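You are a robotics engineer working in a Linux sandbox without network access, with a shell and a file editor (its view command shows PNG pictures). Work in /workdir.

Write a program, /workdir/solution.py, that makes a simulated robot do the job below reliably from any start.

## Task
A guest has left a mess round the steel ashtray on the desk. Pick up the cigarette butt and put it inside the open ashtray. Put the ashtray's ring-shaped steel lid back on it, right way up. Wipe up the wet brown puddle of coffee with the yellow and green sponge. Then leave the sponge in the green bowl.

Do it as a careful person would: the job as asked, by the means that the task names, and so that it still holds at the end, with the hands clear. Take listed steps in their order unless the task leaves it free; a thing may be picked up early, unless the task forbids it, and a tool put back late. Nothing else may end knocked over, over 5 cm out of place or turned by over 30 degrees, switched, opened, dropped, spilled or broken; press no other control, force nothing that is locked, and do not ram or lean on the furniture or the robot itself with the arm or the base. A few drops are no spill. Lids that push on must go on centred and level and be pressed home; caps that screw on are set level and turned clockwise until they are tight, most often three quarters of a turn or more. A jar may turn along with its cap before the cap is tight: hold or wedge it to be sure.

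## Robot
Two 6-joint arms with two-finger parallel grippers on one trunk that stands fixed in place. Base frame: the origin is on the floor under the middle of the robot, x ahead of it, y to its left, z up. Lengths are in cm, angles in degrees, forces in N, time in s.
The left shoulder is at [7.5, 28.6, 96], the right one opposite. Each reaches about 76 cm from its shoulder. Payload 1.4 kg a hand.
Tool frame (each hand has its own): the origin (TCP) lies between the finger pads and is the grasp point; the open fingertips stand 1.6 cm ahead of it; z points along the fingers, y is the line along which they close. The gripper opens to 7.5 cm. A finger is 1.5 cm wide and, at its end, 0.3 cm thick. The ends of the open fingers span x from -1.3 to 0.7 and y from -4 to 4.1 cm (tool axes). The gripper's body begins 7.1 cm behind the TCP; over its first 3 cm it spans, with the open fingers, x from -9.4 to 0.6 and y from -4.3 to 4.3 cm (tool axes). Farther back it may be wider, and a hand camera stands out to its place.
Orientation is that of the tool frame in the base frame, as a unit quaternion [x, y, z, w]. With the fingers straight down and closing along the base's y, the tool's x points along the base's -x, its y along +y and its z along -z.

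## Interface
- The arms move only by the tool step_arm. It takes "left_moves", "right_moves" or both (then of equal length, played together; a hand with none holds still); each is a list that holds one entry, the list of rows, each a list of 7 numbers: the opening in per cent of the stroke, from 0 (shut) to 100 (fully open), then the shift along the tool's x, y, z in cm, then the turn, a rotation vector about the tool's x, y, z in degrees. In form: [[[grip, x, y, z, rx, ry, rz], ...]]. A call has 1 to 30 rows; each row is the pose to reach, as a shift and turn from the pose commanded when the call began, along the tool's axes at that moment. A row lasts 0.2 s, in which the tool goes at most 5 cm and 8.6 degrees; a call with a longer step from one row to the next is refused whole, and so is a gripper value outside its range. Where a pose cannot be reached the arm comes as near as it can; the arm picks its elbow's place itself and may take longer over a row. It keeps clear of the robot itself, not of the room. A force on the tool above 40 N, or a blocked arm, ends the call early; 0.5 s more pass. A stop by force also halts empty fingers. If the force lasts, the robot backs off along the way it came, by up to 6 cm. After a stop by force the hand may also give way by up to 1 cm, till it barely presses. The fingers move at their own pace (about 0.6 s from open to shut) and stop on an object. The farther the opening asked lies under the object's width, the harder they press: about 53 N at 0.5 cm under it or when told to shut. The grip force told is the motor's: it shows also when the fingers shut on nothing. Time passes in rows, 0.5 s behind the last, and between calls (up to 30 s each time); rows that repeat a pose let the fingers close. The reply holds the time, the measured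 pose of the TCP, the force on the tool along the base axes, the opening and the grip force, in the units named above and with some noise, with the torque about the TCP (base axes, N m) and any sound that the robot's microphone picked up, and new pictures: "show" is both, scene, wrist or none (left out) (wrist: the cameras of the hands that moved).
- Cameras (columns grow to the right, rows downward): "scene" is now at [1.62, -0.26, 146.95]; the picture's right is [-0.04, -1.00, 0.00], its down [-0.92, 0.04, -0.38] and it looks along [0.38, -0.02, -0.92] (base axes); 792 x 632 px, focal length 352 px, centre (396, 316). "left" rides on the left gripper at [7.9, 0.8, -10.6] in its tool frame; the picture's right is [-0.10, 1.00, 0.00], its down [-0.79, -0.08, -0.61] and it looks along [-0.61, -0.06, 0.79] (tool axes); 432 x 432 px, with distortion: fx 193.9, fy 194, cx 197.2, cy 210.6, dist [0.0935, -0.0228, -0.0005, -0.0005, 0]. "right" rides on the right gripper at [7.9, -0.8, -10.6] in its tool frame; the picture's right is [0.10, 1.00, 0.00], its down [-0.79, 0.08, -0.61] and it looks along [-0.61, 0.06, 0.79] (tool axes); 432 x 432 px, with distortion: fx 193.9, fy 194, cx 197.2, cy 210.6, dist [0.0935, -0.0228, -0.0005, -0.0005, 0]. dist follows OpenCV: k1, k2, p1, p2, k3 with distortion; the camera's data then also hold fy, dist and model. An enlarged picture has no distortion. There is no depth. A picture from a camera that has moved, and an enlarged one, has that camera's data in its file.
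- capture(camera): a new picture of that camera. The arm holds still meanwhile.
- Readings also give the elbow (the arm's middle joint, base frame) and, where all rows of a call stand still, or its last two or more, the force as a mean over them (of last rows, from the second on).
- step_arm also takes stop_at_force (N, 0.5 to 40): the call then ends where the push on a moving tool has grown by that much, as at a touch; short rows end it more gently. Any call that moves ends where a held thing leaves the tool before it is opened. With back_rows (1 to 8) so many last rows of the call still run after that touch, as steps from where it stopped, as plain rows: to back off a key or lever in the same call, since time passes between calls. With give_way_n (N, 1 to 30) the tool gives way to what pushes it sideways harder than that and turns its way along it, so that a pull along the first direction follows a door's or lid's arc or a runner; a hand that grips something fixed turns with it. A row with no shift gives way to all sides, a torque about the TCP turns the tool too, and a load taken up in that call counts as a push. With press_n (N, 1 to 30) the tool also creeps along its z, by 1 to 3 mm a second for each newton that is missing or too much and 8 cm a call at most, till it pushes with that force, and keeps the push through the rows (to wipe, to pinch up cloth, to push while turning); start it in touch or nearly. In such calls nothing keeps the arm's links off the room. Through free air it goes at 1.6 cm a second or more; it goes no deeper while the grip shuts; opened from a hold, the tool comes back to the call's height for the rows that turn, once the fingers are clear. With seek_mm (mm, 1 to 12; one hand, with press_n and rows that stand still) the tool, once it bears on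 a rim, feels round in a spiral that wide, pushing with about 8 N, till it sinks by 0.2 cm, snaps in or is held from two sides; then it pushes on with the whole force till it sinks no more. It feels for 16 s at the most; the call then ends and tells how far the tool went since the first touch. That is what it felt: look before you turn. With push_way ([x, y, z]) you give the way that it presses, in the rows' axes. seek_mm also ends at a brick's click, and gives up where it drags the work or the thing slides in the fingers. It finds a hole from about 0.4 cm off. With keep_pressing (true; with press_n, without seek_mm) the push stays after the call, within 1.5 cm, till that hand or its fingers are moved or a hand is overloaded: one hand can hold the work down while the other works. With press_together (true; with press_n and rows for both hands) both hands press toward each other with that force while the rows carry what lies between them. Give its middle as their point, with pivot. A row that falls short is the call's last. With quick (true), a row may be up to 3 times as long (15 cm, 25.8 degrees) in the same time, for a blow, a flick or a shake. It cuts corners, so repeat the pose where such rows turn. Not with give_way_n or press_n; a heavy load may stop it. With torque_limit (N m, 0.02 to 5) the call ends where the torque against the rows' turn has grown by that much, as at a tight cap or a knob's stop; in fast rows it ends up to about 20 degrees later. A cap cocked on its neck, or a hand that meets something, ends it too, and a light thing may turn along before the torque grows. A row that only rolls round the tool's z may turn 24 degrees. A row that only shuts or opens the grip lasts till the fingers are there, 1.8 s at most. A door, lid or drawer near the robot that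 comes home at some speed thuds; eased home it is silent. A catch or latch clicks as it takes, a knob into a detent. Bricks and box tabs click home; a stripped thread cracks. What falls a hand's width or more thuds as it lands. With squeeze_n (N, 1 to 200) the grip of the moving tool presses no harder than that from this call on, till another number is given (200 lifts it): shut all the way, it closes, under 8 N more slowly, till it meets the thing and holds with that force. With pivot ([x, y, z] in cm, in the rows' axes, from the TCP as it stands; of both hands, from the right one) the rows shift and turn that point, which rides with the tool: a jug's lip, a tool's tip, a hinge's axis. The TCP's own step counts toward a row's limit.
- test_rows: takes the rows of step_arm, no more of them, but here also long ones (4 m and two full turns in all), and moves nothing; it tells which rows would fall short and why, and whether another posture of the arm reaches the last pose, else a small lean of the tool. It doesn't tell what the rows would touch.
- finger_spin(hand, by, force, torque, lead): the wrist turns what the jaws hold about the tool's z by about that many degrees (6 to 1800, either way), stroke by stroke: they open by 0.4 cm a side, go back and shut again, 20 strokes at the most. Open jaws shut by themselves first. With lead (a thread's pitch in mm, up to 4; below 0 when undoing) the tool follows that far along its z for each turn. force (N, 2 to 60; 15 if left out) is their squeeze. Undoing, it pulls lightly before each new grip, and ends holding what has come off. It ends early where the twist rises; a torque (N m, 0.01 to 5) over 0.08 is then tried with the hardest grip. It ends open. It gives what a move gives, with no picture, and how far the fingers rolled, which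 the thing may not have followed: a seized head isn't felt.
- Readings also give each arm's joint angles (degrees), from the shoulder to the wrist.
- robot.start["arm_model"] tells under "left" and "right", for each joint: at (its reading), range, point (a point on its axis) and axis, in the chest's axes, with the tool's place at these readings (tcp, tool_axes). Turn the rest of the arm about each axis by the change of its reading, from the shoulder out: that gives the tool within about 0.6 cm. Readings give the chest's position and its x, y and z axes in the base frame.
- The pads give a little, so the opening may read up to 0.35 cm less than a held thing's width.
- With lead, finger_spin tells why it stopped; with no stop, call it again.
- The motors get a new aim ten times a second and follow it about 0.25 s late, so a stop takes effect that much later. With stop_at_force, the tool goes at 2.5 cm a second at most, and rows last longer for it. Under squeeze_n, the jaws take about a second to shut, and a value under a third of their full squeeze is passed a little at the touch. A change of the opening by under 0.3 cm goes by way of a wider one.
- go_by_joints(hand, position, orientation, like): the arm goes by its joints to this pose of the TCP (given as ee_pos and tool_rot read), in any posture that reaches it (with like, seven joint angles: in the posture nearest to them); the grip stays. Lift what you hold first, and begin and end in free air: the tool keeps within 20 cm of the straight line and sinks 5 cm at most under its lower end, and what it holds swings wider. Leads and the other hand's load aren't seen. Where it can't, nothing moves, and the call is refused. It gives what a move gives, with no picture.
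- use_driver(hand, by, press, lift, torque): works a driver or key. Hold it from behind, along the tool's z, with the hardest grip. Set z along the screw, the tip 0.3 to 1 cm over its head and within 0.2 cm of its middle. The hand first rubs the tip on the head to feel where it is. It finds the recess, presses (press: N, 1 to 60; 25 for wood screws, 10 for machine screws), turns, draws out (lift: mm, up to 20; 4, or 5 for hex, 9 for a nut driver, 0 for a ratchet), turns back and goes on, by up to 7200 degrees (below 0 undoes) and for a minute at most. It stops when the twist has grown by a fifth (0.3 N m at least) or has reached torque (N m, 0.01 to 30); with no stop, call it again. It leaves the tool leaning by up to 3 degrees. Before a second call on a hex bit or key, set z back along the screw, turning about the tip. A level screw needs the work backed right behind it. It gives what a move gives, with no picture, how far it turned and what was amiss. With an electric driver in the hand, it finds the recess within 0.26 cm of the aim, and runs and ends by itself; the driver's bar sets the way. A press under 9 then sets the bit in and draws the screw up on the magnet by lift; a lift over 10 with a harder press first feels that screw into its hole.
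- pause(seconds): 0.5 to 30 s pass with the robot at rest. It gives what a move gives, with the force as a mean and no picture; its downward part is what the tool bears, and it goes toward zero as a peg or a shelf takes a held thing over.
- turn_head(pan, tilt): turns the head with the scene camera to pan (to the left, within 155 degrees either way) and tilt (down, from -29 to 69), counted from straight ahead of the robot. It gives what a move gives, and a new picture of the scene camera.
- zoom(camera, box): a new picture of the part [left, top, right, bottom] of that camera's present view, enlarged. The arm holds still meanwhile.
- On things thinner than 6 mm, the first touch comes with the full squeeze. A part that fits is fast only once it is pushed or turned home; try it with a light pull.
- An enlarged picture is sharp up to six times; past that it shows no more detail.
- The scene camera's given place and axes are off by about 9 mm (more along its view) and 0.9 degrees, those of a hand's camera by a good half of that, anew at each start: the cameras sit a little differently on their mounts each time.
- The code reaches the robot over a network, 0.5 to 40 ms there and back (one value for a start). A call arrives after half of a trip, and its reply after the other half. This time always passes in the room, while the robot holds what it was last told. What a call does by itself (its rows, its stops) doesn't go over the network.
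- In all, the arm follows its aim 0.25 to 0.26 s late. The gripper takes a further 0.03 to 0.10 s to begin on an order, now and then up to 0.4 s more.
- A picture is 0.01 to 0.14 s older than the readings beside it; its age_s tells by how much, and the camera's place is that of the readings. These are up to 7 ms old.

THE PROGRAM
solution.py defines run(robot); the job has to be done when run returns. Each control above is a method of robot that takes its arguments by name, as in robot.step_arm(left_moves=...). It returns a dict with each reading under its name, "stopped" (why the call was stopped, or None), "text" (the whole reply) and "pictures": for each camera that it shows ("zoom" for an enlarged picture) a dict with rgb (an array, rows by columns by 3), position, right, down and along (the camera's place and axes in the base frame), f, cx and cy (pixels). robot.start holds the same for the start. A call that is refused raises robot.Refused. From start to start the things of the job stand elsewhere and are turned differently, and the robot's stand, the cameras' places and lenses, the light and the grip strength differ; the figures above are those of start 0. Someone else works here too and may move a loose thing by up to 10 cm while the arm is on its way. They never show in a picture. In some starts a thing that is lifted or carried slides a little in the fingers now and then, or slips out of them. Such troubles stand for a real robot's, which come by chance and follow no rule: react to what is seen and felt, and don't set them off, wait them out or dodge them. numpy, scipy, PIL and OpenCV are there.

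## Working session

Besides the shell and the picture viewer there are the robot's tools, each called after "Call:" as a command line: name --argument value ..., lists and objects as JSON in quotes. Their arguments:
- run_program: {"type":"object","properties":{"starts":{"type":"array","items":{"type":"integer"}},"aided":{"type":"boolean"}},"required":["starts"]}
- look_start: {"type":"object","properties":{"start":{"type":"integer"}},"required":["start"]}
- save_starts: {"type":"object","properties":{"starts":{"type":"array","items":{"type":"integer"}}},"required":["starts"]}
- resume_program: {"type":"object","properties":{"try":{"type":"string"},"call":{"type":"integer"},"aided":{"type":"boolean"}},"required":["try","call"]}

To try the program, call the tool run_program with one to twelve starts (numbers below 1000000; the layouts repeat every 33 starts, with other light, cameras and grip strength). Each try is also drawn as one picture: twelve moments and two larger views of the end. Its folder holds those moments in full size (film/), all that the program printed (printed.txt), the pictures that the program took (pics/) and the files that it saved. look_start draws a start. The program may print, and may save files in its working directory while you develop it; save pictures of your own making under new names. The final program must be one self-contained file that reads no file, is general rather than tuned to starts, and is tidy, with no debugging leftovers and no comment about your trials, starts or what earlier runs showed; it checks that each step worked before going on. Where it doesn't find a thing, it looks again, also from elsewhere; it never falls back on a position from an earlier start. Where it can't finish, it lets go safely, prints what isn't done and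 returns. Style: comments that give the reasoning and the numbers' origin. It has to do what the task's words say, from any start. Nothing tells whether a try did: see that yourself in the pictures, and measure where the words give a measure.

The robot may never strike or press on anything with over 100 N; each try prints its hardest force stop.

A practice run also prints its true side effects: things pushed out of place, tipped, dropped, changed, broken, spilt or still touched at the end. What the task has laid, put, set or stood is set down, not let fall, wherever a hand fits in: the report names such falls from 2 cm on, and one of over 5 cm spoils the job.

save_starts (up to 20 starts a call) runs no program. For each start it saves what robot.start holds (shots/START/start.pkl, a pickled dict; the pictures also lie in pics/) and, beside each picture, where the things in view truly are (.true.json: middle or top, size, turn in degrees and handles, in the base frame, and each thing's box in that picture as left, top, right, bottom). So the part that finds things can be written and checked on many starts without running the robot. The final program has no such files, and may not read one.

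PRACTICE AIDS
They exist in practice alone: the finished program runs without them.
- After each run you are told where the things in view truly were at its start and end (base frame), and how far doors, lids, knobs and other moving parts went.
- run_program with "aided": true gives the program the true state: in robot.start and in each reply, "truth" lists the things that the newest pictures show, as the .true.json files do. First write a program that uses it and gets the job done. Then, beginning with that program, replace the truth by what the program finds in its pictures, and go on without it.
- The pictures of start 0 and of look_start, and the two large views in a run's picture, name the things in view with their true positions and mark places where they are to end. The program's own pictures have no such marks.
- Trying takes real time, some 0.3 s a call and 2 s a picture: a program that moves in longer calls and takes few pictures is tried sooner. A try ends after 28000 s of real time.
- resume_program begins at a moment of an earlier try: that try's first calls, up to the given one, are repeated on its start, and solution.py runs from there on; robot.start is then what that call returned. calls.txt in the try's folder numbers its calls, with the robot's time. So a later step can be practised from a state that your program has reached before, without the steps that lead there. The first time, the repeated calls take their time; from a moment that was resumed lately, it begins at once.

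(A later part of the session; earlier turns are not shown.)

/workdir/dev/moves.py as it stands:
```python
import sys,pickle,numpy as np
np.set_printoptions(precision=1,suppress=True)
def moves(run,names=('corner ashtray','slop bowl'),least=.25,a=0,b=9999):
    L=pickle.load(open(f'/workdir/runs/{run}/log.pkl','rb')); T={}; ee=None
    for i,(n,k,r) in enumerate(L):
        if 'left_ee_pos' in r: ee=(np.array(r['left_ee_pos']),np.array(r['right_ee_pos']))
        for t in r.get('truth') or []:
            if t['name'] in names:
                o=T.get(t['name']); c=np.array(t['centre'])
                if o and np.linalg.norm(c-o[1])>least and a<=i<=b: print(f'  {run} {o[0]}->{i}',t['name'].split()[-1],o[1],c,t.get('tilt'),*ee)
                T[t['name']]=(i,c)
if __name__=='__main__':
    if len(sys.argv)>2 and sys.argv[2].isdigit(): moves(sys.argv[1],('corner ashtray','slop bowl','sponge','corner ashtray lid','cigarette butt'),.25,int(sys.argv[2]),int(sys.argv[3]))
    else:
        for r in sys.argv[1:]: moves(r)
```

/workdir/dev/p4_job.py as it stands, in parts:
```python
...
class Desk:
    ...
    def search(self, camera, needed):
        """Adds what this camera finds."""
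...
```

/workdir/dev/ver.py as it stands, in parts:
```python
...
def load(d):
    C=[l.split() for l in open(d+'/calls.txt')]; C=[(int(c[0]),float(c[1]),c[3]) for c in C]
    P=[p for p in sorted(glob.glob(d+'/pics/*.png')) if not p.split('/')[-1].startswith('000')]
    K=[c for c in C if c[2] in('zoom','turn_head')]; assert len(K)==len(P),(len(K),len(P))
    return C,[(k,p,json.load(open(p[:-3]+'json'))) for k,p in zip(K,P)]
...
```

```bash
cd /workdir/runs; grep 'RESULT\|TROUBLE\|Error' 043_*/notes.txt | sed 's/.notes.txt//' | cut -c1-130
```

```text
043_start200:58 RESULT 1 0.4 143 lid [0.  0.  1.6] 0 moved [0.1 0.  0. ]
043_start200:113 RESULT 0 0.4 143 lid [0.  0.1 1.6] 0 moved [ 0.  -0.1  0. ]
043_start200:171 RESULT 1 0.4 128 lid [0.1 0.1 1.6] 0 moved [0.2 0.1 0. ]
043_start200:231 RESULT 1 0.4 221 lid [0.  0.1 1.6] 0 moved [ 0.4 -0.3  0. ]
043_start200:283 RESULT 1 0.4 202 lid [0.  0.  1.6] 0 moved [-0.2  0.   0. ]
043_start200:334 RESULT 1 0 258 lid [0.2 0.  1.6] 0 moved [ 0.1 -0.1  0. ]
043_start207:60 RESULT 1 0.4 189 lid [-0.1 -0.1  1.6] 0 moved [ 0.  -0.1  0. ]
043_start207:135 RESULT 0 0.4 189 lid [0.  0.  1.6] 0 moved [-0.1 -0.3  0. ]
043_start207:197 TROUBLE the right arm fell short
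043_start207:202 RESULT 1 0.4 9 lid [0.7 0.2 2.1] 8 moved [-1.1 -0.3  0. ]
043_start207:220 TROUBLE a thing seems to have been moved
043_start207:240 TROUBLE the fingers did not get hold
043_start207:268 TROUBLE the fingers did not get round the lid's ring
043_start207:283 TROUBLE a thing seems to have been moved
043_start207:305 TROUBLE the fingers did not get hold
043_start207:326 TROUBLE a thing seems to have been moved
043_start207:331 RESULT 1 0.4 301 lid [0.6 0.4 2.1] 8 moved [2.9 1.8 0. ]
043_start207:347 TROUBLE the fingers did not get hold
043_start207:369 TROUBLE the fingers did not get hold
043_start24:56 RESULT 1 0.4 71 lid [0.  0.1 1.6] 0 moved [0.2 0.5 0. ]
043_start24:103 RESULT 0 0.4 71 lid [0.  0.1 1.6] 0 moved [0.4 0.  0. ]
043_start24:164 RESULT 1 0.4 199 lid [ 0.1 -0.1  1.6] 0 moved [ 0.2 -0.2  0. ]
043_start24:216 TROUBLE the right arm fell short
043_start24:221 RESULT 1 0.4 17 lid [ 0.1 -0.1  1.6] 0 moved [1. 0. 0.]
043_start24:234 TROUBLE the fingers did not get round the lid's ring
043_start24:251 TROUBLE the fingers did not get round the lid's ring
043_start24:333 RESULT 1 0.4 142 lid [ 0.2 -0.5  2.1] 7 moved [  1.2 -11.7   0. ]
043_start24:348 TROUBLE the fingers did not get round the lid's ring
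043_start24:413 RESULT 1 0 129 lid [-0.1 -0.1  1.6] 0 moved [ 1.2 -9.4  0. ]
043_start64:58 RESULT 1 0.4 26 lid [0.2 0.  1.6] 0 moved [0.6 0.1 0. ]
043_start64:103 RESULT 0 0.4 26 lid [0.1 0.1 1.6] 0 moved [ 0.1 -0.1  0. ]
043_start64:155 RESULT 1 0.4 342 lid [0.1 0.1 1.6] 0 moved [ 0.5 -0.2  0. ]
043_start64:215 RESULT 1 0.4 268 lid [0.  0.1 1.6] 0 moved [ 0.  -0.5  0. ]
043_start64:266 RESULT 1 0.4 171 lid [-0.1  0.1  1.6] 0 moved [-0.4  0.   0. ]
043_start64:325 RESULT 1 0 276 lid [-0.1  0.1  1.6] 0 moved [-0.4 -0.3  0. ]
043_start86:65 RESULT 1 0.4 205 lid [ 0.1 -0.1  1.6] 0 moved [-0.2  0.   0. ]
043_start86:120 RESULT 0 0.4 205 lid [-0.1  0.2  1.6] 0 moved [ 0.1 -0.3  0. ]
043_start86:175 RESULT 1 0.4 317 lid [0.1 0.  1.6] 0 moved [ 0.5 -0.1  0. ]
043_start86:252 RESULT 1 0.4 311 lid [0.1 0.  1.6] 0 moved [ 0.8 -0.5  0. ]
043_start86:304 RESULT 1 0.4 107 lid [0.  0.  1.6] 0 moved [0.9 0.1 0. ]
043_start86:360 RESULT 1 0 48 lid [0.1 0.1 1.6] 0 moved [0.3 0.  0. ]
```

```bash
cd /workdir/dev; python3 moves.py 043_start24 205 300 | cut -c1-150; python3 moves.py 043_start24 333 380 | cut -c1-150; awk '($1>=207 && $1<=285)' ../runs/043_start24/notes.txt | grep -v 'butt?\|puddle?\|stroke\|bowl\|sponge\|side' | cut -c1-150
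```

```text
  043_start24 208->209 lid [ 42.3 -17.8  79.8] [ 42.5 -17.7  78.7] 5 [21.  40.4 98.1] [ 43.5 -20.4  79.6]
  043_start24 212->213 ashtray [ 42.4 -17.6  76.7] [ 43.  -17.4  76.7] 0 [21.  40.4 98.1] [ 44.2 -20.2  79.6]
  043_start24 212->213 lid [ 42.7 -17.6  78.7] [ 43.3 -17.5  78.7] 5 [21.  40.4 98.1] [ 44.2 -20.2  79.6]
  043_start24 218->219 lid [ 43.3 -17.5  78.7] [ 43.1 -17.5  78.3] 0 [21.  40.4 98.1] [ 43.2 -20.5  86.3]
  043_start24 236->237 ashtray [ 43.  -17.4  76.7] [ 42.3 -17.5  76.7] 0 [21.  40.4 98.1] [ 40.4 -20.9  86.4]
  043_start24 236->237 lid [ 43.1 -17.5  78.3] [ 42.2 -17.6  78.3] 0 [21.  40.4 98.1] [ 40.4 -20.9  86.4]
  043_start24 253->254 ashtray [ 42.3 -17.5  76.7] [ 41.4 -17.8  76.7] 0 [21.  40.4 98.1] [ 42.8 -19.9  86.5]
  043_start24 253->254 lid [ 42.2 -17.6  78.3] [ 41.3 -17.9  78.3] 0 [21.  40.4 98.1] [ 42.8 -19.9  86.5]
  043_start24 270->271 ashtray [ 41.4 -17.8  76.7] [ 40.6 -18.3  76.7] 0 [21.  40.4 98.1] [ 40.4 -21.1  79.3]
  043_start24 270->271 lid [ 41.3 -17.9  78.3] [ 40.5 -18.3  78.4] 0 [21.  40.4 98.1] [ 40.4 -21.1  79.3]
  043_start24 271->272 ashtray [ 40.6 -18.3  76.7] [ 40.  -18.4  76.7] 0 [21.  40.4 98.1] [ 39.7 -21.2  79.9]
  043_start24 271->272 lid [ 40.5 -18.3  78.4] [ 39.7 -18.5  79. ] 1 [21.  40.4 98.1] [ 39.7 -21.2  79.9]
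  043_start24 273->274 ashtray [ 40.  -18.4  76.7] [ 39.1 -18.7  76.7] 0 [21.  40.4 98.1] [ 38.4 -21.6  81. ]
  043_start24 273->274 lid [ 39.7 -18.5  79. ] [ 38.4 -18.9  80. ] 1 [21.  40.4 98.1] [ 38.4 -21.6  81. ]
  043_start24 274->275 ashtray [ 39.1 -18.7  76.7] [ 43.8 -30.   76.7] 0 [21.  40.4 98.1] [ 47.5 -41.   81. ]
  043_start24 274->275 lid [ 38.4 -18.9  80. ] [ 48.4 -37.3  80.2] 1 [21.  40.4 98.1] [ 47.5 -41.   81. ]
  043_start24 275->276 ashtray [ 43.8 -30.   76.7] [ 44.2 -30.7  77.9] 22 [21.  40.4 98.1] [ 48.6 -41.4  79.4]
  043_start24 275->276 lid [ 48.4 -37.3  80.2] [ 49.5 -37.9  78.7] 4 [21.  40.4 98.1] [ 48.6 -41.4  79.4]
  043_start24 284->285 ashtray [ 44.2 -30.7  77.9] [ 44.  -30.   76.7] 0 [21.  40.4 98.1] [ 47.4 -41.4  81. ]
  043_start24 284->285 lid [ 49.5 -37.8  78.6] [ 48.3 -37.7  80.1] 4 [21.  40.4 98.1] [ 47.4 -41.4  81. ]
  043_start24 285->286 lid [ 48.3 -37.7  80.1] [ 44.  -31.1  81.3] 4 [21.  40.4 98.1] [ 43.8 -34.4  82.1]
  043_start24 288->289 lid [ 44.  -31.1  81.3] [ 43.9 -31.8  81.1] 2 [21.  40.4 98.1] [ 43.7 -35.2  82. ]
  043_start24 293->294 lid [ 43.9 -31.8  81.1] [ 43.6 -30.6  79.1] 2 [21.  40.4 98.1] [ 43.3 -33.9  79.9]
  043_start24 296->297 ashtray [ 44.  -30.   76.7] [ 43.6 -29.5  76.7] 0 [21.  40.4 98.1] [ 42.9 -33.   80. ]
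  043_start24 296->297 lid [ 43.6 -30.6  79.1] [ 43.2 -29.8  79. ] 2 [21.  40.4 98.1] [ 42.9 -33.   80. ]
  043_start24 297->298 lid [ 43.2 -29.8  79. ] [ 42.7 -29.8  79.2] 2 [21.  40.4 98.1] [ 42.5 -33.3  80.1]
  043_start24 298->299 lid [ 42.7 -29.8  79.2] [ 45.  -30.   80.5] 6 [21.  40.4 98.1] [ 44.7 -33.2  81.5]
  043_start24 299->300 lid [ 45.  -30.   80.5] [ 43.9 -29.8  79.9] 3 [21.  40.4 98.1] [ 43.7 -33.1  80.8]
  043_start24 350->351 ashtray [ 44.2 -29.1  76.7] [ 43.6 -29.2  76.7] 0 [21.  40.4 98.1] [ 44.1 -33.4  86.2]
  043_start24 350->351 lid [ 44.4 -29.6  78.8] [ 43.8 -29.8  78.8] 7 [21.  40.4 98.1] [ 44.1 -33.4  86.2]
  043_start24 367->368 ashtray [ 43.6 -29.3  76.7] [ 43.3 -30.   76.7] 0 [21.  40.4 98.1] [ 40.4 -32.   79.1]
  043_start24 367->368 lid [ 43.8 -29.9  78.8] [ 43.4 -30.7  78.8] 8 [21.  40.4 98.1] [ 40.4 -32.   79.1]
  043_start24 368->369 ashtray [ 43.3 -30.   76.7] [ 42.4 -30.1  77. ] 1 [21.  40.4 98.1] [ 39.5 -32.1  79.5]
  043_start24 368->369 lid [ 43.4 -30.7  78.8] [ 42.5 -30.7  79.1] 8 [21.  40.4 98.1] [ 39.5 -32.1  79.5]
  043_start24 370->371 ashtray [ 42.4 -30.1  77. ] [ 40.9 -30.1  77.8] 1 [21.  40.4 98.1] [ 38.1 -32.2  80.3]
  043_start24 370->371 lid [ 42.5 -30.7  79.1] [ 41.1 -30.8  79.9] 8 [21.  40.4 98.1] [ 38.1 -32.2  80.3]
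  043_start24 371->372 butt [ 39.2 -36.8  75.4] [ 38.5 -38.6  75.4] 0 [21.  40.4 98.1] [ 46.6 -49.   80.6]
  043_start24 371->372 ashtray [ 40.9 -30.1  77.8] [ 44.6 -40.4  76.7] 0 [21.  40.4 98.1] [ 46.6 -49.   80.6]
  043_start24 371->372 lid [ 41.1 -30.8  79.9] [ 48.3 -45.3  79.9] 2 [21.  40.4 98.1] [ 46.6 -49.   80.6]
  043_start24 372->373 ashtray [ 44.6 -40.4  76.7] [ 44.6 -40.6  77. ] 5 [21.  40.4 98.1] [ 47.5 -49.4  78.8]
  043_start24 372->373 lid [ 48.3 -45.3  79.9] [ 49.  -45.7  78.6] 11 [21.  40.4 98.1] [ 47.5 -49.4  78.8]
208   fit 73 lid head [ 42.09 -17.4   78.78] n [1.52 0.3 ] d [ 0.27 -0.25 -0.46] s 0.58 true [42.3, -17.8, 79.8] 1
208 offset [ 0.06 -0.07  4.23] was [0.01 0.06 4.23]
209 down [-0.09 -0.    0.41] [-0.96 -1.21  3.81]
210 jiggle [-0.09  0.1   0.39] [-3.6  -2.98  5.48]
211 jiggle [-0.04 -0.09  0.4 ] [3.31 1.12 4.55]
212 jiggle [ 0.09 -0.22  0.38] [-4.21 -0.03  4.21]
213 jiggle [0.64 0.19 0.38] [-5.49 -2.45  4.09]
214 jiggle [0.59 0.31 0.41] [ 2.72 -1.25  4.06]
215 down [0.66 0.06 0.35] [-0.75  0.28  5.67]
216 STOP head pan, tilt: [0.0, 55.0] 5.82 0.0 [1.55 0.19 0.29]
216 TROUBLE the right arm fell short
221 RESULT 1 0.4 17 lid [ 0.1 -0.1  1.6] 0 moved [1. 0. 0.]
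225   fit 75 lid head [ 43.54 -17.39  76.13] n [-1.23  0.24] d [-0.61  0.41  1.13] s 0.71 true [43.1, -17.5, 78.3] 0
226 cost 1.02
226 plan lid right [0.45 3.5  1.6 ] [ 16.88  25.89 118.75  15.96 -11.38  28.94]
228   fit 77 lid hand [ 43.55 -17.08  77.89] n [0.07 0.7 ] d [-0.04 -0.12  0.28] s 0.66 true [43.1, -17.5, 78.3] 0
228 sight [ 43.55 -17.01  77.94] shift [0.85 0.03 0.39] sag [1.92 1.77 0.  ]
230   fit 78 lid hand [ 43.5  -16.97  77.93] n [-0.05 -0.31] d [-0.06  0.04 -0.01] s 0.61 true [43.1, -17.5, 78.3] 0
230 sight [ 43.5  -16.99  77.91] shift [0.8  0.05 0.36] sag [ 1.64  1.9  -0.01]
234   fit 79 lid hand [ 43.51 -17.12  77.85] n [-0.46 -0.46] d [ 0.02 -0.14 -0.06] s 0.57 true [43.1, -17.5, 78.3] 0
234 sight [ 43.51 -17.12  77.85] shift [ 0.8 -0.1  0.3] sag [ 1.64  1.9  -0.01]
234 lid off [1.01 0.11 0.5 ]
234 TROUBLE the fingers did not get round the lid's ring
242   fit 81 lid head [ 42.69 -17.58  76.01] n [-1.54 -0.1 ] d [-0.76  0.22  1.01] s 0.66 true [42.2, -17.6, 78.3] 0
243 cost 1.02
243 plan lid right [0.45 3.5  1.6 ] [ 14.58  30.4  111.21  19.34   8.78 -30.54]
245   fit 83 lid hand [ 42.66 -16.91  77.77] n [-1.48  0.01] d [ 0.07  0.39 -0.09] s 0.7 true [42.2, -17.6, 78.3] 0
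245 sight [ 42.49 -16.91  77.81] shift [0.7  0.29 0.26] sag [ 2.02  3.33 -0.02]
247   fit 84 lid hand [ 42.54 -16.87  77.85] n [0.52 0.5 ] d [0.05 0.04 0.04] s 0.62 true [42.2, -17.6, 78.3] 0
247 sight [ 42.57 -16.84  77.86] shift [0.78 0.36 0.31] sag [2.36 2.7  0.  ]
251   fit 85 lid hand [ 42.61 -16.84  77.81] n [-0.01 -1.21] d [ 0.04  0.01 -0.05] s 0.62 true [42.2, -17.6, 78.3] 0
251 sight [ 42.61 -16.84  77.81] shift [0.82 0.33 0.26] sag [2.36 2.7  0.  ]
251 lid off [1.09 0.24 0.63]
251 TROUBLE the fingers did not get round the lid's ring
259   fit 87 lid head [ 41.69 -17.85  76.07] n [-1.22  0.34] d [-0.71  0.3   1.07] s 0.65 true [41.3, -17.9, 78.3] 0
260 cost 1.09
260 plan lid right [0.45 3.5  1.6 ] [ 18.72  17.2  140.42 -14.18 -11.98  12.94]
262   fit 89 lid hand [ 41.58 -17.21  78.37] n [0.43 0.05] d [-0.1  -0.07  0.57] s 0.63 true [41.3, -17.9, 78.3] 0
262 sight [ 41.62 -17.2   78.39] shift [0.77 0.27 0.84] sag [2.3  2.28 0.01]
264   fit 90 lid hand [ 41.71 -17.32  78.33] n [ 0.46 -0.53] d [ 0.09 -0.12 -0.06] s 0.6 true [41.3, -17.9, 78.3] 0
264 sight [ 41.73 -17.34  78.3 ] shift [0.88 0.12 0.75] sag [1.67 1.97 0.  ]
270   fit 91 lid hand [ 41.63 -17.4   78.26] n [-0.37 -0.27] d [-0.1  -0.06 -0.04] s 0.49 true [41.3, -17.9, 78.3] 0
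270 sight [ 41.63 -17.4   78.26] shift [0.77 0.06 0.71] sag [1.67 1.97 0.  ]
270 lid off [0.52 0.03 0.31]
271 take 3.58 [ 40.41 -21.06  79.26] [-0.67 -0.29  1.54]
273   fit 92 lid hand [ 40.13 -17.96  78.98] n [-0.75 -0.83] d [-0.79 -0.44  0.04] s 0.45 true [39.7, -18.5, 79.0] 1
273 load [0.15 3.2  1.08] [-0.58 -0.01 -0.82] 3.58
280   fit 94 ashtray head [ 49.95 -38.37  74.54] n [4.66 1.71] d [-0.15  0.08 -0.46] s 0.45 true [44.2, -30.7, 77.9] 22
281   fit 95 ashtray head [ 42.44 -28.79  77.63] n [-1.82 -5.16] d [-2.06  1.61  2.63] s 0.43 true [44.2, -30.7, 77.9] 22
282   fit 96 ashtray head [ 50.08 -37.1   74.97] n [  0.74 -10.07] d [-0.02  1.35 -0.03] s 0.51 true [44.2, -30.7, 77.9] 22
283   fit 97 ashtray head [ 43.38 -29.49  76.58] n [ 11.16 -18.42] d [-1.12  0.91  1.58] s 0.61 true [44.2, -30.7, 77.9] 22
284 cost 0.0
```

```bash
cd /workdir/dev; python3 - <<'EOF'
import pickle,glob,collections,re
L=pickle.load(open('../runs/043_start24/log.pkl','rb'))
print(L[216][2]['text']); print({k:v for k,v in L[216][2].items() if k not in('text','truth','pictures') and not k.startswith('left')}.keys())
c=collections.defaultdict(list)
for d in sorted(glob.glob('../runs/*/log.pkl')):
    try: L=pickle.load(open(d,'rb'))
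    except Exception as e: continue
    for i,e in enumerate(L):
        try: t=e[2]['text']
        except Exception: continue
        for l in t.splitlines():
            if re.search('reach|command|short|stopped|block',l): c[re.sub(r'[-\d.]+','#',l).replace('left','right')[:260],bool(e[2].get('stopped'))].append((d[8:-8],i))
for k,v in c.items(): print(len(v),k,v[:3],v[-3:])
EOF
```

```text
t: 284.4
left_ee_pos: [20.98, 40.41, 98.08]
left_tool_rot: [-0.301, 0.954, -0.001, 0.001]
left_force: [0.8, -1.0, -1.1]
left_mean force: [-0.14, 0.07, 0.29]
left_ft_torque: [0.02, 0.01, 0.01]
left_width: 7.49
left_finger_force: 0.0
left_joint angles: [-34.9, -10.1, 0.0, 113.6, 76.4, 89.9, 0.1]
left_elbow: [3.6, 28.34, 122.04]
right_ee_pos: [44.28, -20.27, 79.68]
right_tool_rot: [-0.165, 0.965, 0.022, 0.201]
right_force: [2.3, -0.3, -0.1]
right_mean force: [1.55, 0.19, 0.29]
right_ft_torque: [0.0, 0.05, -0.01]
right_width: 5.82
right_finger_force: 0.0
right_joint angles: [14.6, 27.9, 0.0, 114.8, 13.9, 89.5, -4.7]
right_elbow: [19.74, -26.22, 119.36]
right hand out of reach, approached as far as the arm can: row 1 (row 1: the arm can't take that pose from this posture; short by 0.0 cm and 3.0 degrees)
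right joints allow a turn about the tool's z of: [120.0, -110.0]
chest position: [-0.01, -0.01, 95.99]
chest axes: [[1.0, 0.0, 0.0], [0.0, 1.0, 0.0], [0.0, 0.0, 1.0]]
head pan, tilt: [0.0, 55.0]
dict_keys(['stopped', 't', 'right_ee_pos', 'right_tool_rot', 'right_force', 'right_mean force', 'right_ft_torque', 'right_width', 'right_finger_force', 'right_joint angles', 'right_elbow', 'right hand out of reach, approached as far as the arm can', "right joints allow a turn about the tool's z of", 'chest position', 'chest axes', 'head pan, tilt'])
14 ('right hand out of reach, approached as far as the arm can: row # (row #: joint # at its end (# is at the shoulder); short by # cm and # degrees)', False) [('002_start0', 18), ('002_start0', 19), ('002_start0', 22)] [('003_start5', 18), ('003_start5', 21), ('003_start5', 22)]
4 ("stopped in row # (right hand): the force on the tool changed by as much as was asked; the commanded pose now lies on the row's line, as far along as the tool got", True) [('003_start5', 57), ('003_start5', 61), ('003_start5', 69)] [('003_start5', 61), ('003_start5', 69), ('003_start5', 73)]
102 ('stopped in row # (right hand): the held thing right the tool; the commanded pose is now the measured one', True) [('006_start1', 75), ('007_start12', 38), ('007_start14', 39)] [('037_start27', 112), ('037_start57', 87), ('037_start60', 113)]
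7 ('stopped in row # (right hand): the force on the tool passed its limit at # N (the readings are from after the stop); the commanded pose is now the measured one', True) [('009_start3', 226), ('009_start3', 227), ('009_start3', 228)] [('009_start3', 230), ('009_start3', 231), ('026_start70', 563)]
3 ("right hand out of reach, approached as far as the arm can: row # (row #: the arm can't take that pose from this posture; short by # cm and # degrees)", False) [('043_start207', 197), ('043_start207', 371), ('043_start24', 216)] [('043_start207', 197), ('043_start207', 371), ('043_start24', 216)]
```

```bash
cd /workdir/dev; cat > cmd.py_ <<'EOF'
import pickle,numpy as np,sys
from scipy.spatial.transform import Rotation as R
np.set_printoptions(precision=2,suppress=True,linewidth=200)
def trace(run,rng,h='right'):
    L=pickle.load(open(f'../runs/{run}/log.pkl','rb'))
    pose=lambda r:(np.array(r[h+'_ee_pos']),R.from_quat(r[h+'_tool_rot']))
    p,a=pose(L[0][2])
    for i,(n,k,r) in enumerate(L):
        if n=='step_arm' and h+'_moves' in k:
            rows=np.array(k[h+'_moves'][0]); row=rows[-1]; p,a=p+a.apply(row[1:4]),a*R.from_rotvec(row[4:],degrees=True)
            if r['stopped']: p,a=pose(r)
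            q,b=pose(r)
            if i in rng: print(i,len(rows),'row1',rows[0],'meas-cmd',q-p,(b*a.inv()).as_rotvec(degrees=True),r[h+'_joint angles'],[l[-40:] for l in r['text'].splitlines() if 'reach' in l])
trace('043_start24',list(range(208,221))+[227,229])
trace('043_start207',list(range(189,202))+list(range(366,373)))
EOF
python3 cmd.py_
```

```text
209 11 row1 [0.   0.43 0.16 0.28 0.1  0.59 0.  ] meas-cmd [-0.04 -0.06  0.73] [ 0.15 -0.28 -0.03] [14.4, 27.9, 0.0, 114.6, 16.2, 88.8, -5.1] []
210 6 row1 [ 0.    0.04  0.08 -0.28  0.11  0.01  0.1 ] meas-cmd [ 0.17 -0.37  0.93] [-0.25 -0.4  -0.11] [14.9, 27.9, 0.0, 114.5, 16.2, 89.5, -4.7] []
211 6 row1 [ 0.    0.02 -0.45 -0.64  0.11 -0.11 -0.09] meas-cmd [0.63 0.15 0.84] [ 0.09 -1.03 -0.36] [14.4, 27.5, 0.0, 115.4, 15.0, 89.0, -5.0] []
212 6 row1 [ 0.   -0.9  -0.2  -0.26  0.16 -0.61  0.16] meas-cmd [-0.16  0.25  0.73] [ 0.18 -0.71 -0.35] [14.1, 27.8, 0.0, 114.8, 15.6, 88.7, -5.2] []
213 6 row1 [ 0.   -0.35  0.35 -0.39  0.29 -0.53  0.32] meas-cmd [ 0.06 -0.05  0.73] [ 0.24 -0.79 -0.05] [14.5, 28.8, 0.0, 113.2, 16.0, 89.0, -5.0] []
214 7 row1 [ 0.    0.03  0.07 -0.54  0.09 -0.63  0.09] meas-cmd [ 0.94 -0.16  0.78] [-0.01 -2.11 -0.35] [15.0, 28.0, 0.0, 114.8, 14.0, 89.8, -4.5] []
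215 9 row1 [ 0.   -0.5  -0.48 -0.11  0.49 -0.9   0.03] meas-cmd [0.95 0.15 1.31] [ 0.28 -2.79 -0.74] [14.5, 28.1, 0.0, 114.8, 13.9, 89.3, -4.8] []
216 6 row1 [77.33  0.    0.    0.    0.    0.    0.  ] meas-cmd [0.98 0.21 1.43] [ 0.28 -2.93 -0.62] [14.6, 27.9, 0.0, 114.8, 13.9, 89.5, -4.7] ['osture; short by 0.0 cm and 3.0 degrees)']
218 6 row1 [77.33  0.    0.    0.    0.    0.    0.  ] meas-cmd [0.97 0.2  1.42] [ 0.28 -2.93 -0.62] [14.6, 27.9, 0.0, 114.8, 13.9, 89.5, -4.7] []
219 10 row1 [77.33 -0.75 -0.06 -1.03  0.05 -0.6  -0.01] meas-cmd [-0.73 -0.11 -0.73] [-0.07 -2.01 -0.53] [14.7, 18.3, 0.0, 111.0, 27.7, 89.5, -4.7] []
220 12 row1 [77.33  3.62 -0.48 -0.18  1.15  2.86  2.79] meas-cmd [-1.25  0.08 -1.26] [ 0.58 -2.35 -0.72] [-20.9, -14.4, 0.0, 119.6, 72.8, 91.2, -0.9] []
227 17 row1 [77.33  0.42  0.48  2.4   0.53  0.37 -0.24] meas-cmd [-0.54 -0.18 -0.04] [ 0.46 -2.42 -0.65] [16.5, 19.8, 0.0, 115.1, 25.8, 101.1, 28.8] []
229 5 row1 [77.33  1.26 -0.37  1.46  0.16  0.1  -0.17] meas-cmd [-0.57 -0.   -0.01] [ 0.53 -2.19 -0.64] [17.1, 23.1, 0.0, 117.4, 20.6, 101.8, 28.8] []
190 11 row1 [ 0.   -0.4   0.05  0.1   0.25 -0.56 -0.36] meas-cmd [0.05 0.16 0.96] [ 0.23 -0.41 -0.05] [13.8, 57.4, 0.0, 64.6, 19.3, 88.1, -2.7] []
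191 7 row1 [ 0.    0.05  0.27 -0.22  0.04  0.22  0.2 ] meas-cmd [ 0.66 -0.07  1.54] [ 0.18 -1.72  0.09] [14.1, 57.5, 0.0, 64.9, 18.7, 88.5, -2.6] []
192 8 row1 [ 0.   -1.41 -0.36 -1.01  0.06 -1.9  -0.34] meas-cmd [0.81 0.32 0.85] [ 0.23 -1.98  0.01] [13.7, 56.4, 0.0, 67.4, 16.1, 88.1, -3.0] []
193 8 row1 [ 0.   -0.89 -0.06  0.15  0.11 -1.29 -0.26] meas-cmd [0.29 0.53 1.19] [ 0.23 -1.49 -0.  ] [13.5, 57.5, 0.0, 64.9, 18.5, 87.8, -3.1] []
194 6 row1 [ 0.   -0.77  0.54 -0.3   0.17 -0.87 -0.  ] meas-cmd [0.34 0.13 1.17] [ 0.14 -1.52  0.17] [13.9, 58.8, 0.0, 62.4, 19.9, 88.2, -2.9] []
195 8 row1 [ 0.   -1.03  0.17 -0.87  0.12 -1.71 -0.23] meas-cmd [ 0.93 -0.1   0.81] [ 0.08 -1.86  0.16] [14.0, 57.9, 0.0, 64.3, 17.8, 88.3, -2.8] []
196 11 row1 [ 0.   -0.19 -0.41  0.28  0.06 -0.44 -0.29] meas-cmd [1.33 0.42 2.1 ] [ 0.43 -3.47 -0.04] [13.8, 58.0, 0.0, 64.5, 17.4, 88.3, -2.8] []
197 6 row1 [77.33  0.    0.    0.    0.    0.    0.  ] meas-cmd [1.49 0.45 2.34] [ 0.51 -3.98 -0.03] [13.8, 57.8, 0.0, 64.5, 17.1, 88.3, -2.9] ['osture; short by 0.0 cm and 3.0 degrees)']
199 6 row1 [77.33  0.    0.    0.    0.    0.    0.  ] meas-cmd [1.48 0.45 2.33] [ 0.51 -3.98 -0.03] [13.8, 57.8, 0.0, 64.5, 17.1, 88.3, -2.9] []
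200 9 row1 [77.33 -1.11 -0.02 -0.97  0.03 -0.6  -0.02] meas-cmd [-0.69  0.04 -1.28] [ 0.09 -2.3  -0.08] [13.9, 51.4, 0.0, 66.3, 22.9, 88.3, -2.8] []
201 19 row1 [77.33  2.35 -0.16 -0.09  0.56  1.82  0.83] meas-cmd [-0.8  -0.02 -2.54] [-0.08 -3.7  -0.25] [-22.1, -16.1, 0.0, 122.0, 70.8, 89.6, -2.0] []
366 3 row1 [77.33 -0.64 -0.16  0.09  0.93 -0.67  0.11] meas-cmd [-0.09  0.11  0.75] [ 0.67 -4.03  0.08] [25.2, 56.8, 0.0, 63.6, 18.3, 103.9, 12.5] []
367 5 row1 [77.33  3.04 -0.04  0.85 -0.3   0.44 -0.24] meas-cmd [1.36 0.49 1.44] [ 1.33 -6.73 -0.16] [25.5, 56.7, 0.0, 72.0, 7.5, 104.1, 12.4] []
369 8 row1 [0. 0. 0. 0. 0. 0. 0.] meas-cmd [1.08 0.32 1.2 ] [ 1.12 -6.24 -0.36] [25.5, 56.5, 0.0, 72.4, 7.8, 104.2, 12.6] []
371 6 row1 [77.33  0.    0.    0.    0.    0.    0.  ] meas-cmd [1.22 0.27 1.41] [ 1.22 -6.64 -0.56] [25.5, 56.4, 0.0, 72.5, 7.4, 104.3, 12.6] ['osture; short by 0.0 cm and 3.0 degrees)']
```

```bash
cd /workdir/dev; ls; cat build.sh final.py; wc -l p*.py; cat p0_doc.py p1_arm.py
```

```text
a.png
b.png
b1.pkl
b10.py
b11.py
b12.py
b13.py
b14.pkl
b14.py
b15.pkl
b15.py
b16.py
b17.py
b18.py
b2.pkl
b4.py
b5.py
b6.py
b7.py
b8.py
b9.py
base.py
bench.py
bench2.py
bench3.py
build.sh
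calb.py
calb2.py
calset.pkl
calset.py
calv.py
cmd.py_
e1.py
e2.py
e3.py
e4.py
e5.py
e6.py
ed.py
films.py
final.py
final_v1.py
final_v2.py
final_v3.py
fit0.py
fit1.py
g.sh
hov.py
ik.py
kin0.py
lay.py
lib.py
lids.py
log.py
m0.png
m12.png
m18.png
m6.png
mk_flip.py
mk_res.py
mont.py
moves.py
off.py
offs.py
old1
old2
old3
old4
old5
old6
p0_doc.py
p1_arm.py
p2_vis.py
p3_hand.py
p4_job.py
prof.py
res.py
seq.py
slips.py
slips2.py
summ.py
t1.py
t2.py
t3.py
t4.py
t5.py
tilts.py
tips.py
tr.py
v.py
ver.png
ver.py
ver2.png
ver2.py
ver3.png
ver4.py
ver5.py
x_cal.py
x_fault.py
x_flip.py
x_grip.py
x_hide.py
x_jig.py
x_lid.py
x_res.py
x_up.py
zs.py
cd /workdir/dev; cat p1_arm.py p2_vis.py p3_hand.py p4_job.py $1 log.py > ../solution.py; python3 -m py_compile ../solution.py
import re,subprocess
s=''.join(open('/workdir/dev/'+f).read() for f in ('p0_doc.py','p1_arm.py','p2_vis.py','p3_hand.py','p4_job.py'))
s=s.replace("        if 4 < patch.area < 300:\n            note(","            note(")
s=''.join(l for l in s.splitlines(True) if not re.match(r'\s+(note|show)\(',l))
assert 'note(' not in s and 'show(' not in s
open('/workdir/solution.py','w').write(s)
compile(s,'s','exec')
print(len(s.splitlines()),'lines; over 120:',sum(len(l)>120 for l in s.splitlines()),'max',max(map(len,s.splitlines())))
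    9 p0_doc.py
  235 p1_arm.py
  488 p2_vis.py
  192 p3_hand.py
  635 p4_job.py
   39 prof.py
 1598 total
"""Tidies a desk: the butt into the ashtray, the lid on, the coffee wiped up, the sponge into the bowl.

The head's camera finds the things by their outlines and colours. The arms' readings are off by
millimetres and degrees, so each hand measures a thing again with its own camera, which it has
calibrated on its fingertips, and feels for the last centimetre. After each step the desk is looked
at anew and the step is repeated until it shows as done, which also covers slips and moved things.

Lengths are in cm, angles in degrees, forces in N.
"""
from contextlib import suppress
from itertools import groupby, product

import cv2
import numpy as np
from scipy import ndimage
from scipy.optimize import least_squares
from scipy.spatial.transform import Rotation

UP = np.array([0.0, 0.0, 1.0])


class Trouble(Exception):
    """A step did not work; the hand withdraws and the desk is looked at anew."""


class OutOfReach(Trouble):
    """The hand cannot get there, at least not with its present grasp."""


def turn(vector):
    """Rotation matrix of a rotation vector in degrees."""
    return Rotation.from_rotvec(vector, degrees=True).as_matrix()


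def turn_of(matrix):
    return Rotation.from_matrix(matrix).as_rotvec(degrees=True)


def heading(yaw):
    return turn(yaw * UP)[:, 0]


def yaw_of(vector):
    return np.degrees(np.arctan2(vector[1], vector[0]))


def wrap(angle, period=360.0):
    return (angle + period / 2) % period - period / 2


def norm(vector):
    return np.linalg.norm(vector, axis=-1)


def at_height(point, z):
    return np.array([point[0], point[1], z])


def tool_axes(yaw, lean):
    """Fingers down, then leaned to point towards yaw; they close along a level line."""
    return turn(yaw * UP) @ turn([0, -lean, 0]) @ np.diag([-1.0, 1.0, -1.0])


def levelling(normal):
    """The least rotation that makes this direction point up."""
    axis = np.cross(normal, UP)
    return turn(axis / max(norm(axis), 1e-9) * np.degrees(np.arctan2(norm(axis), normal[2])))


# ---------------------------------------------------------------- the arms

STROKE = 7.5    # the gripper's full opening
# Link lengths, read from robot.start["arm_model"] with the joints set square.
SHOULDER_OUT, UPPER_ARM, FOREARM, FOREARM_KINK = 2.0, 26.4, 25.224, 13.76
WRIST_LINK, HAND_LENGTH, HAND_OFFSET = 7.4, 16.63, 4.4
# Joint friction leaves each joint behind its command by at least about this (degrees).
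JOINT_LAG = np.array([0.1, 0.5, 0.45, 0.35, 0.2, 0.15])
# Joint errors under these move the fingers by less than 0.5 mm and are left alone.
JOINT_SLACK = np.array([0.04, 0.06, 0.08, 0.12, 0.15, 0.4])


class Arm:
    """One arm. Poses are (TCP, axes), with the axes corrected by the sag that the camera saw."""

    def __init__(self, robot, name):
        self.robot, self.name = robot, name
        self.side = 1 if name == "left" else -1
        model = robot.start["arm_model"][name]
        self.base = at_height(model["point"][0], 0) + np.round(robot.start["chest position"], 1)
        self.reading = robot.start
        self.command = self.read_pose()
        self.opening = STROKE
        self.sag = np.eye(3)

    def read_pose(self):
        return (np.array(self.reading[self.name + "_ee_pos"]),
                Rotation.from_quat(self.reading[self.name + "_tool_rot"]).as_matrix())

    @property
    def position(self):
        return self.read_pose()[0]

    @property
    def axes(self):
        position, axes = self.read_pose()
        return self.sag_at(position) @ axes

    @property
    def width(self):
        return self.reading[self.name + "_width"]

    @property
    def has_hold(self):
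        return self.width > 0.3 and self.reading[self.name + "_finger_force"] > 1.5

    @property
    def force(self):
        return np.array(self.reading.get(self.name + "_mean force") or self.reading[self.name + "_force"])

    def azimuth(self, point):
        return yaw_of(point - self.base)

    def sag_at(self, point):
        """The sag comes from the joints, so it swings round with the arm's plane."""
        swing = turn(self.azimuth(point) * UP)
        return swing @ self.sag @ swing.T

    def joints(self, position, axes):
        """Inverse kinematics: swing, shoulder, elbow, wrist pitch, wrist yaw, roll (degrees)."""
        wrist = position - axes @ [HAND_OFFSET, 0, HAND_LENGTH] - self.base
        swing = yaw_of(wrist)
        x, _, z = (turn(-swing * UP) @ axes).T
        lean = np.arctan2(z[0], -z[2])
        out = norm(wrist[:2]) - WRIST_LINK * np.sin(lean) - SHOULDER_OUT
        up = wrist[2] + WRIST_LINK * np.cos(lean)
        cosine = (out ** 2 + up ** 2 - UPPER_ARM ** 2 - FOREARM ** 2) / (2 * UPPER_ARM * FOREARM)
        bend = np.arccos(np.clip(cosine, -1, 0.93))    # a straighter arm misreads its forces, so it falls short instead
        shoulder = np.arctan2(out, up) - np.arctan2(FOREARM * np.sin(bend), UPPER_ARM + FOREARM * np.cos(bend))
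        unrolled = np.array([-np.cos(lean), 0, -np.sin(lean)])
        roll = np.arctan2(np.cross(unrolled, x) @ z, unrolled @ x)
        shoulder, bend, lean, sideways, roll = np.degrees([shoulder, bend, lean, np.arcsin(z[1]), roll])
        elbow = bend + FOREARM_KINK
        return np.array([swing, shoulder, elbow, 180 - shoulder - elbow - lean, sideways, roll])

    def pose_of(self, joints):
        """Forward kinematics, the inverse of joints()."""
        swing, shoulder, elbow, pitch, sideways, roll = joints
        plane = turn(swing * UP)
        link = tool_axes(swing, 180 - shoulder - elbow - pitch)
        axes = link @ turn([-sideways, 0, 0]) @ turn(roll * UP)
        reach = (UPPER_ARM * turn([0, shoulder, 0]) @ UP
                 + FOREARM * turn([0, shoulder + elbow - FOREARM_KINK, 0]) @ UP + [SHOULDER_OUT, 0, 0])
        return self.base + plane @ reach + WRIST_LINK * link[:, 2] + axes @ [HAND_OFFSET, 0, HAND_LENGTH], axes

    def joints_for(self, position, axes):
        return self.joints(position, self.sag_at(position).T @ axes)

    def strain(self, position, axes):
        """0 for an easy pose, about 1 for an awkward one, infinite beyond the joints' ranges.

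        With the elbow under 55 degrees the hand sways by up to 3 cm, so that counts long before its stop.
        """
        _, _, elbow, pitch, sideways, roll = self.joints_for(position, axes)
        if not 39 < elbow < 160 or abs(pitch) > 84 or abs(sideways) > 60 or abs(roll) > 112:
            return np.inf
        return (max(0, 66 - elbow) / 11) ** 2 + (max(0, abs(roll) - 90) / 15) ** 2 + (max(0, abs(pitch) - 72) / 8) ** 2

    def play(self, path, rest=2, **options):
        """Sends joint commands as rows, and keeps track of the pose that the rows count from."""
        poses, before = [], self.joints(*self.command)
        for joints in path:
            (p, a), (q, b) = self.pose_of(before), self.pose_of(joints)
            count = int(max(norm(q - p) / 4.2, norm(turn_of(a.T @ b)) / 7.5)) + 1    # a row's limits
            poses += [self.pose_of(before + (joints - before) * (i + 1) / count) for i in range(count)]
            before = joints
        poses += (poses[-1:] or [self.command]) * rest
        grip = np.clip(100 * self.opening / STROKE, 0, 100)
        while poses:
            origin, frame = self.command
            part, poses = poses[:30], poses[30:]
            rows = [np.r_[grip, frame.T @ (p - origin), turn_of(frame.T @ a)].tolist() for p, a in part]
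            self.reading = self.robot.step_arm(**{self.name + "_moves": [rows]}, **options)
            self.command, why = part[-1], self.reading["stopped"] or ""
            if why or "out of reach" in self.reading["text"]:
                note('STOP', self.reading['text'].splitlines()[-1][:90], self.width, self.reading[self.name + "_finger_force"], self.force)
                self.command = self.read_pose()
                if not ("left the tool" in why and self.opening > 0 and self.has_hold):
                    raise Trouble(why or f"the {self.name} arm fell short")
                # A soft thing that gives way is taken for lost; the rest of the path is still good.
                poses = part[np.argmin([norm(p - self.position) for p, _ in part]) + 1:] + poses

    def grip(self, opening, squeeze=None):
        self.opening = opening
        self.play([], rest=3 if squeeze is None else 8, **({} if squeeze is None else {"squeeze_n": squeeze}))

    def line(self, start, here, position, axes, pace):
        """Joint commands along a straight line, eased at its ends, each joint led by its lag."""
        there = self.joints_for(position, axes)
        frames = [self.pose_of(here + (there - here) * s)[1] for s in np.linspace(0, 1, 9)]
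        angle = 8 * max(norm(turn_of(a.T @ b)) for a, b in zip(frames, frames[1:]))
        count = int(1.3 * max(norm(position - start) / pace, angle / 6.5)) + 1
        even = np.arange(1, count + 1) / count
        path, before = [], here
        for s in even - 0.3 * np.sin(2 * np.pi * even) / (2 * np.pi):
            joints = self.joints(start + (position - start) * s, self.pose_of(here + (there - here) * s)[1])
            path.append(joints + np.clip(count * (joints - before), -JOINT_LAG, JOINT_LAG))
            before = joints
        return path

    def move(self, position, axes=None, pace=3.0):
        """Goes straight there, at most pace cm a row."""
        axes = self.axes if axes is None else axes
        self.play(self.line(self.position, self.joints(*self.read_pose()), position, axes, pace))

    def settle(self, position, axes, within=0.15):
        """Small corrections: each joint that is off gets the lead that it needs to break loose."""
        goal = self.joints_for(position, axes)
        for _ in range(8):
            if norm((position - self.position) * [1, 1, 0.5]) < within and norm(turn_of(axes @ self.axes.T)) < 1.2:
                break
            here, command = self.joints(*self.read_pose()), self.joints(*self.command)
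            way = np.sign(goal - here)
            led = goal + way * np.maximum(way * (command - here), 0.7 * JOINT_LAG)
            self.play([np.where(abs(goal - here) > JOINT_SLACK, led, command)])

    def lower(self, position, axes, force=4.2, step=0.3):
        """Sinks in small steps over this place, down to its height at most; True if it met something.

        Sinking freely, friction reads as up to 3.5 N upward, and a joint may stick for a step or
        two. So a touch is a greater force together with a stall.
        """
        aim = self.position[2]
        heights = [aim]
        downward = self.joints_for(position, axes) - self.joints_for(position + 3 * UP, axes)
        lead = np.clip(downward, -JOINT_LAG, JOINT_LAG)
        while heights[-1] > position[2] and aim > position[2] - 3:
            aim -= step
            self.play([self.joints_for(at_height(position, aim), axes) + lead])
            heights.append(self.position[2])
            note('   lower', aim, self.position - at_height(position, 0), self.force)
            stalled = len(heights) > 2 and heights[-3] - heights[-1] < 0.75 * step
            if self.force[2] > (force if stalled else force + 4):
                return True
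        return heights[-1] > position[2]
```

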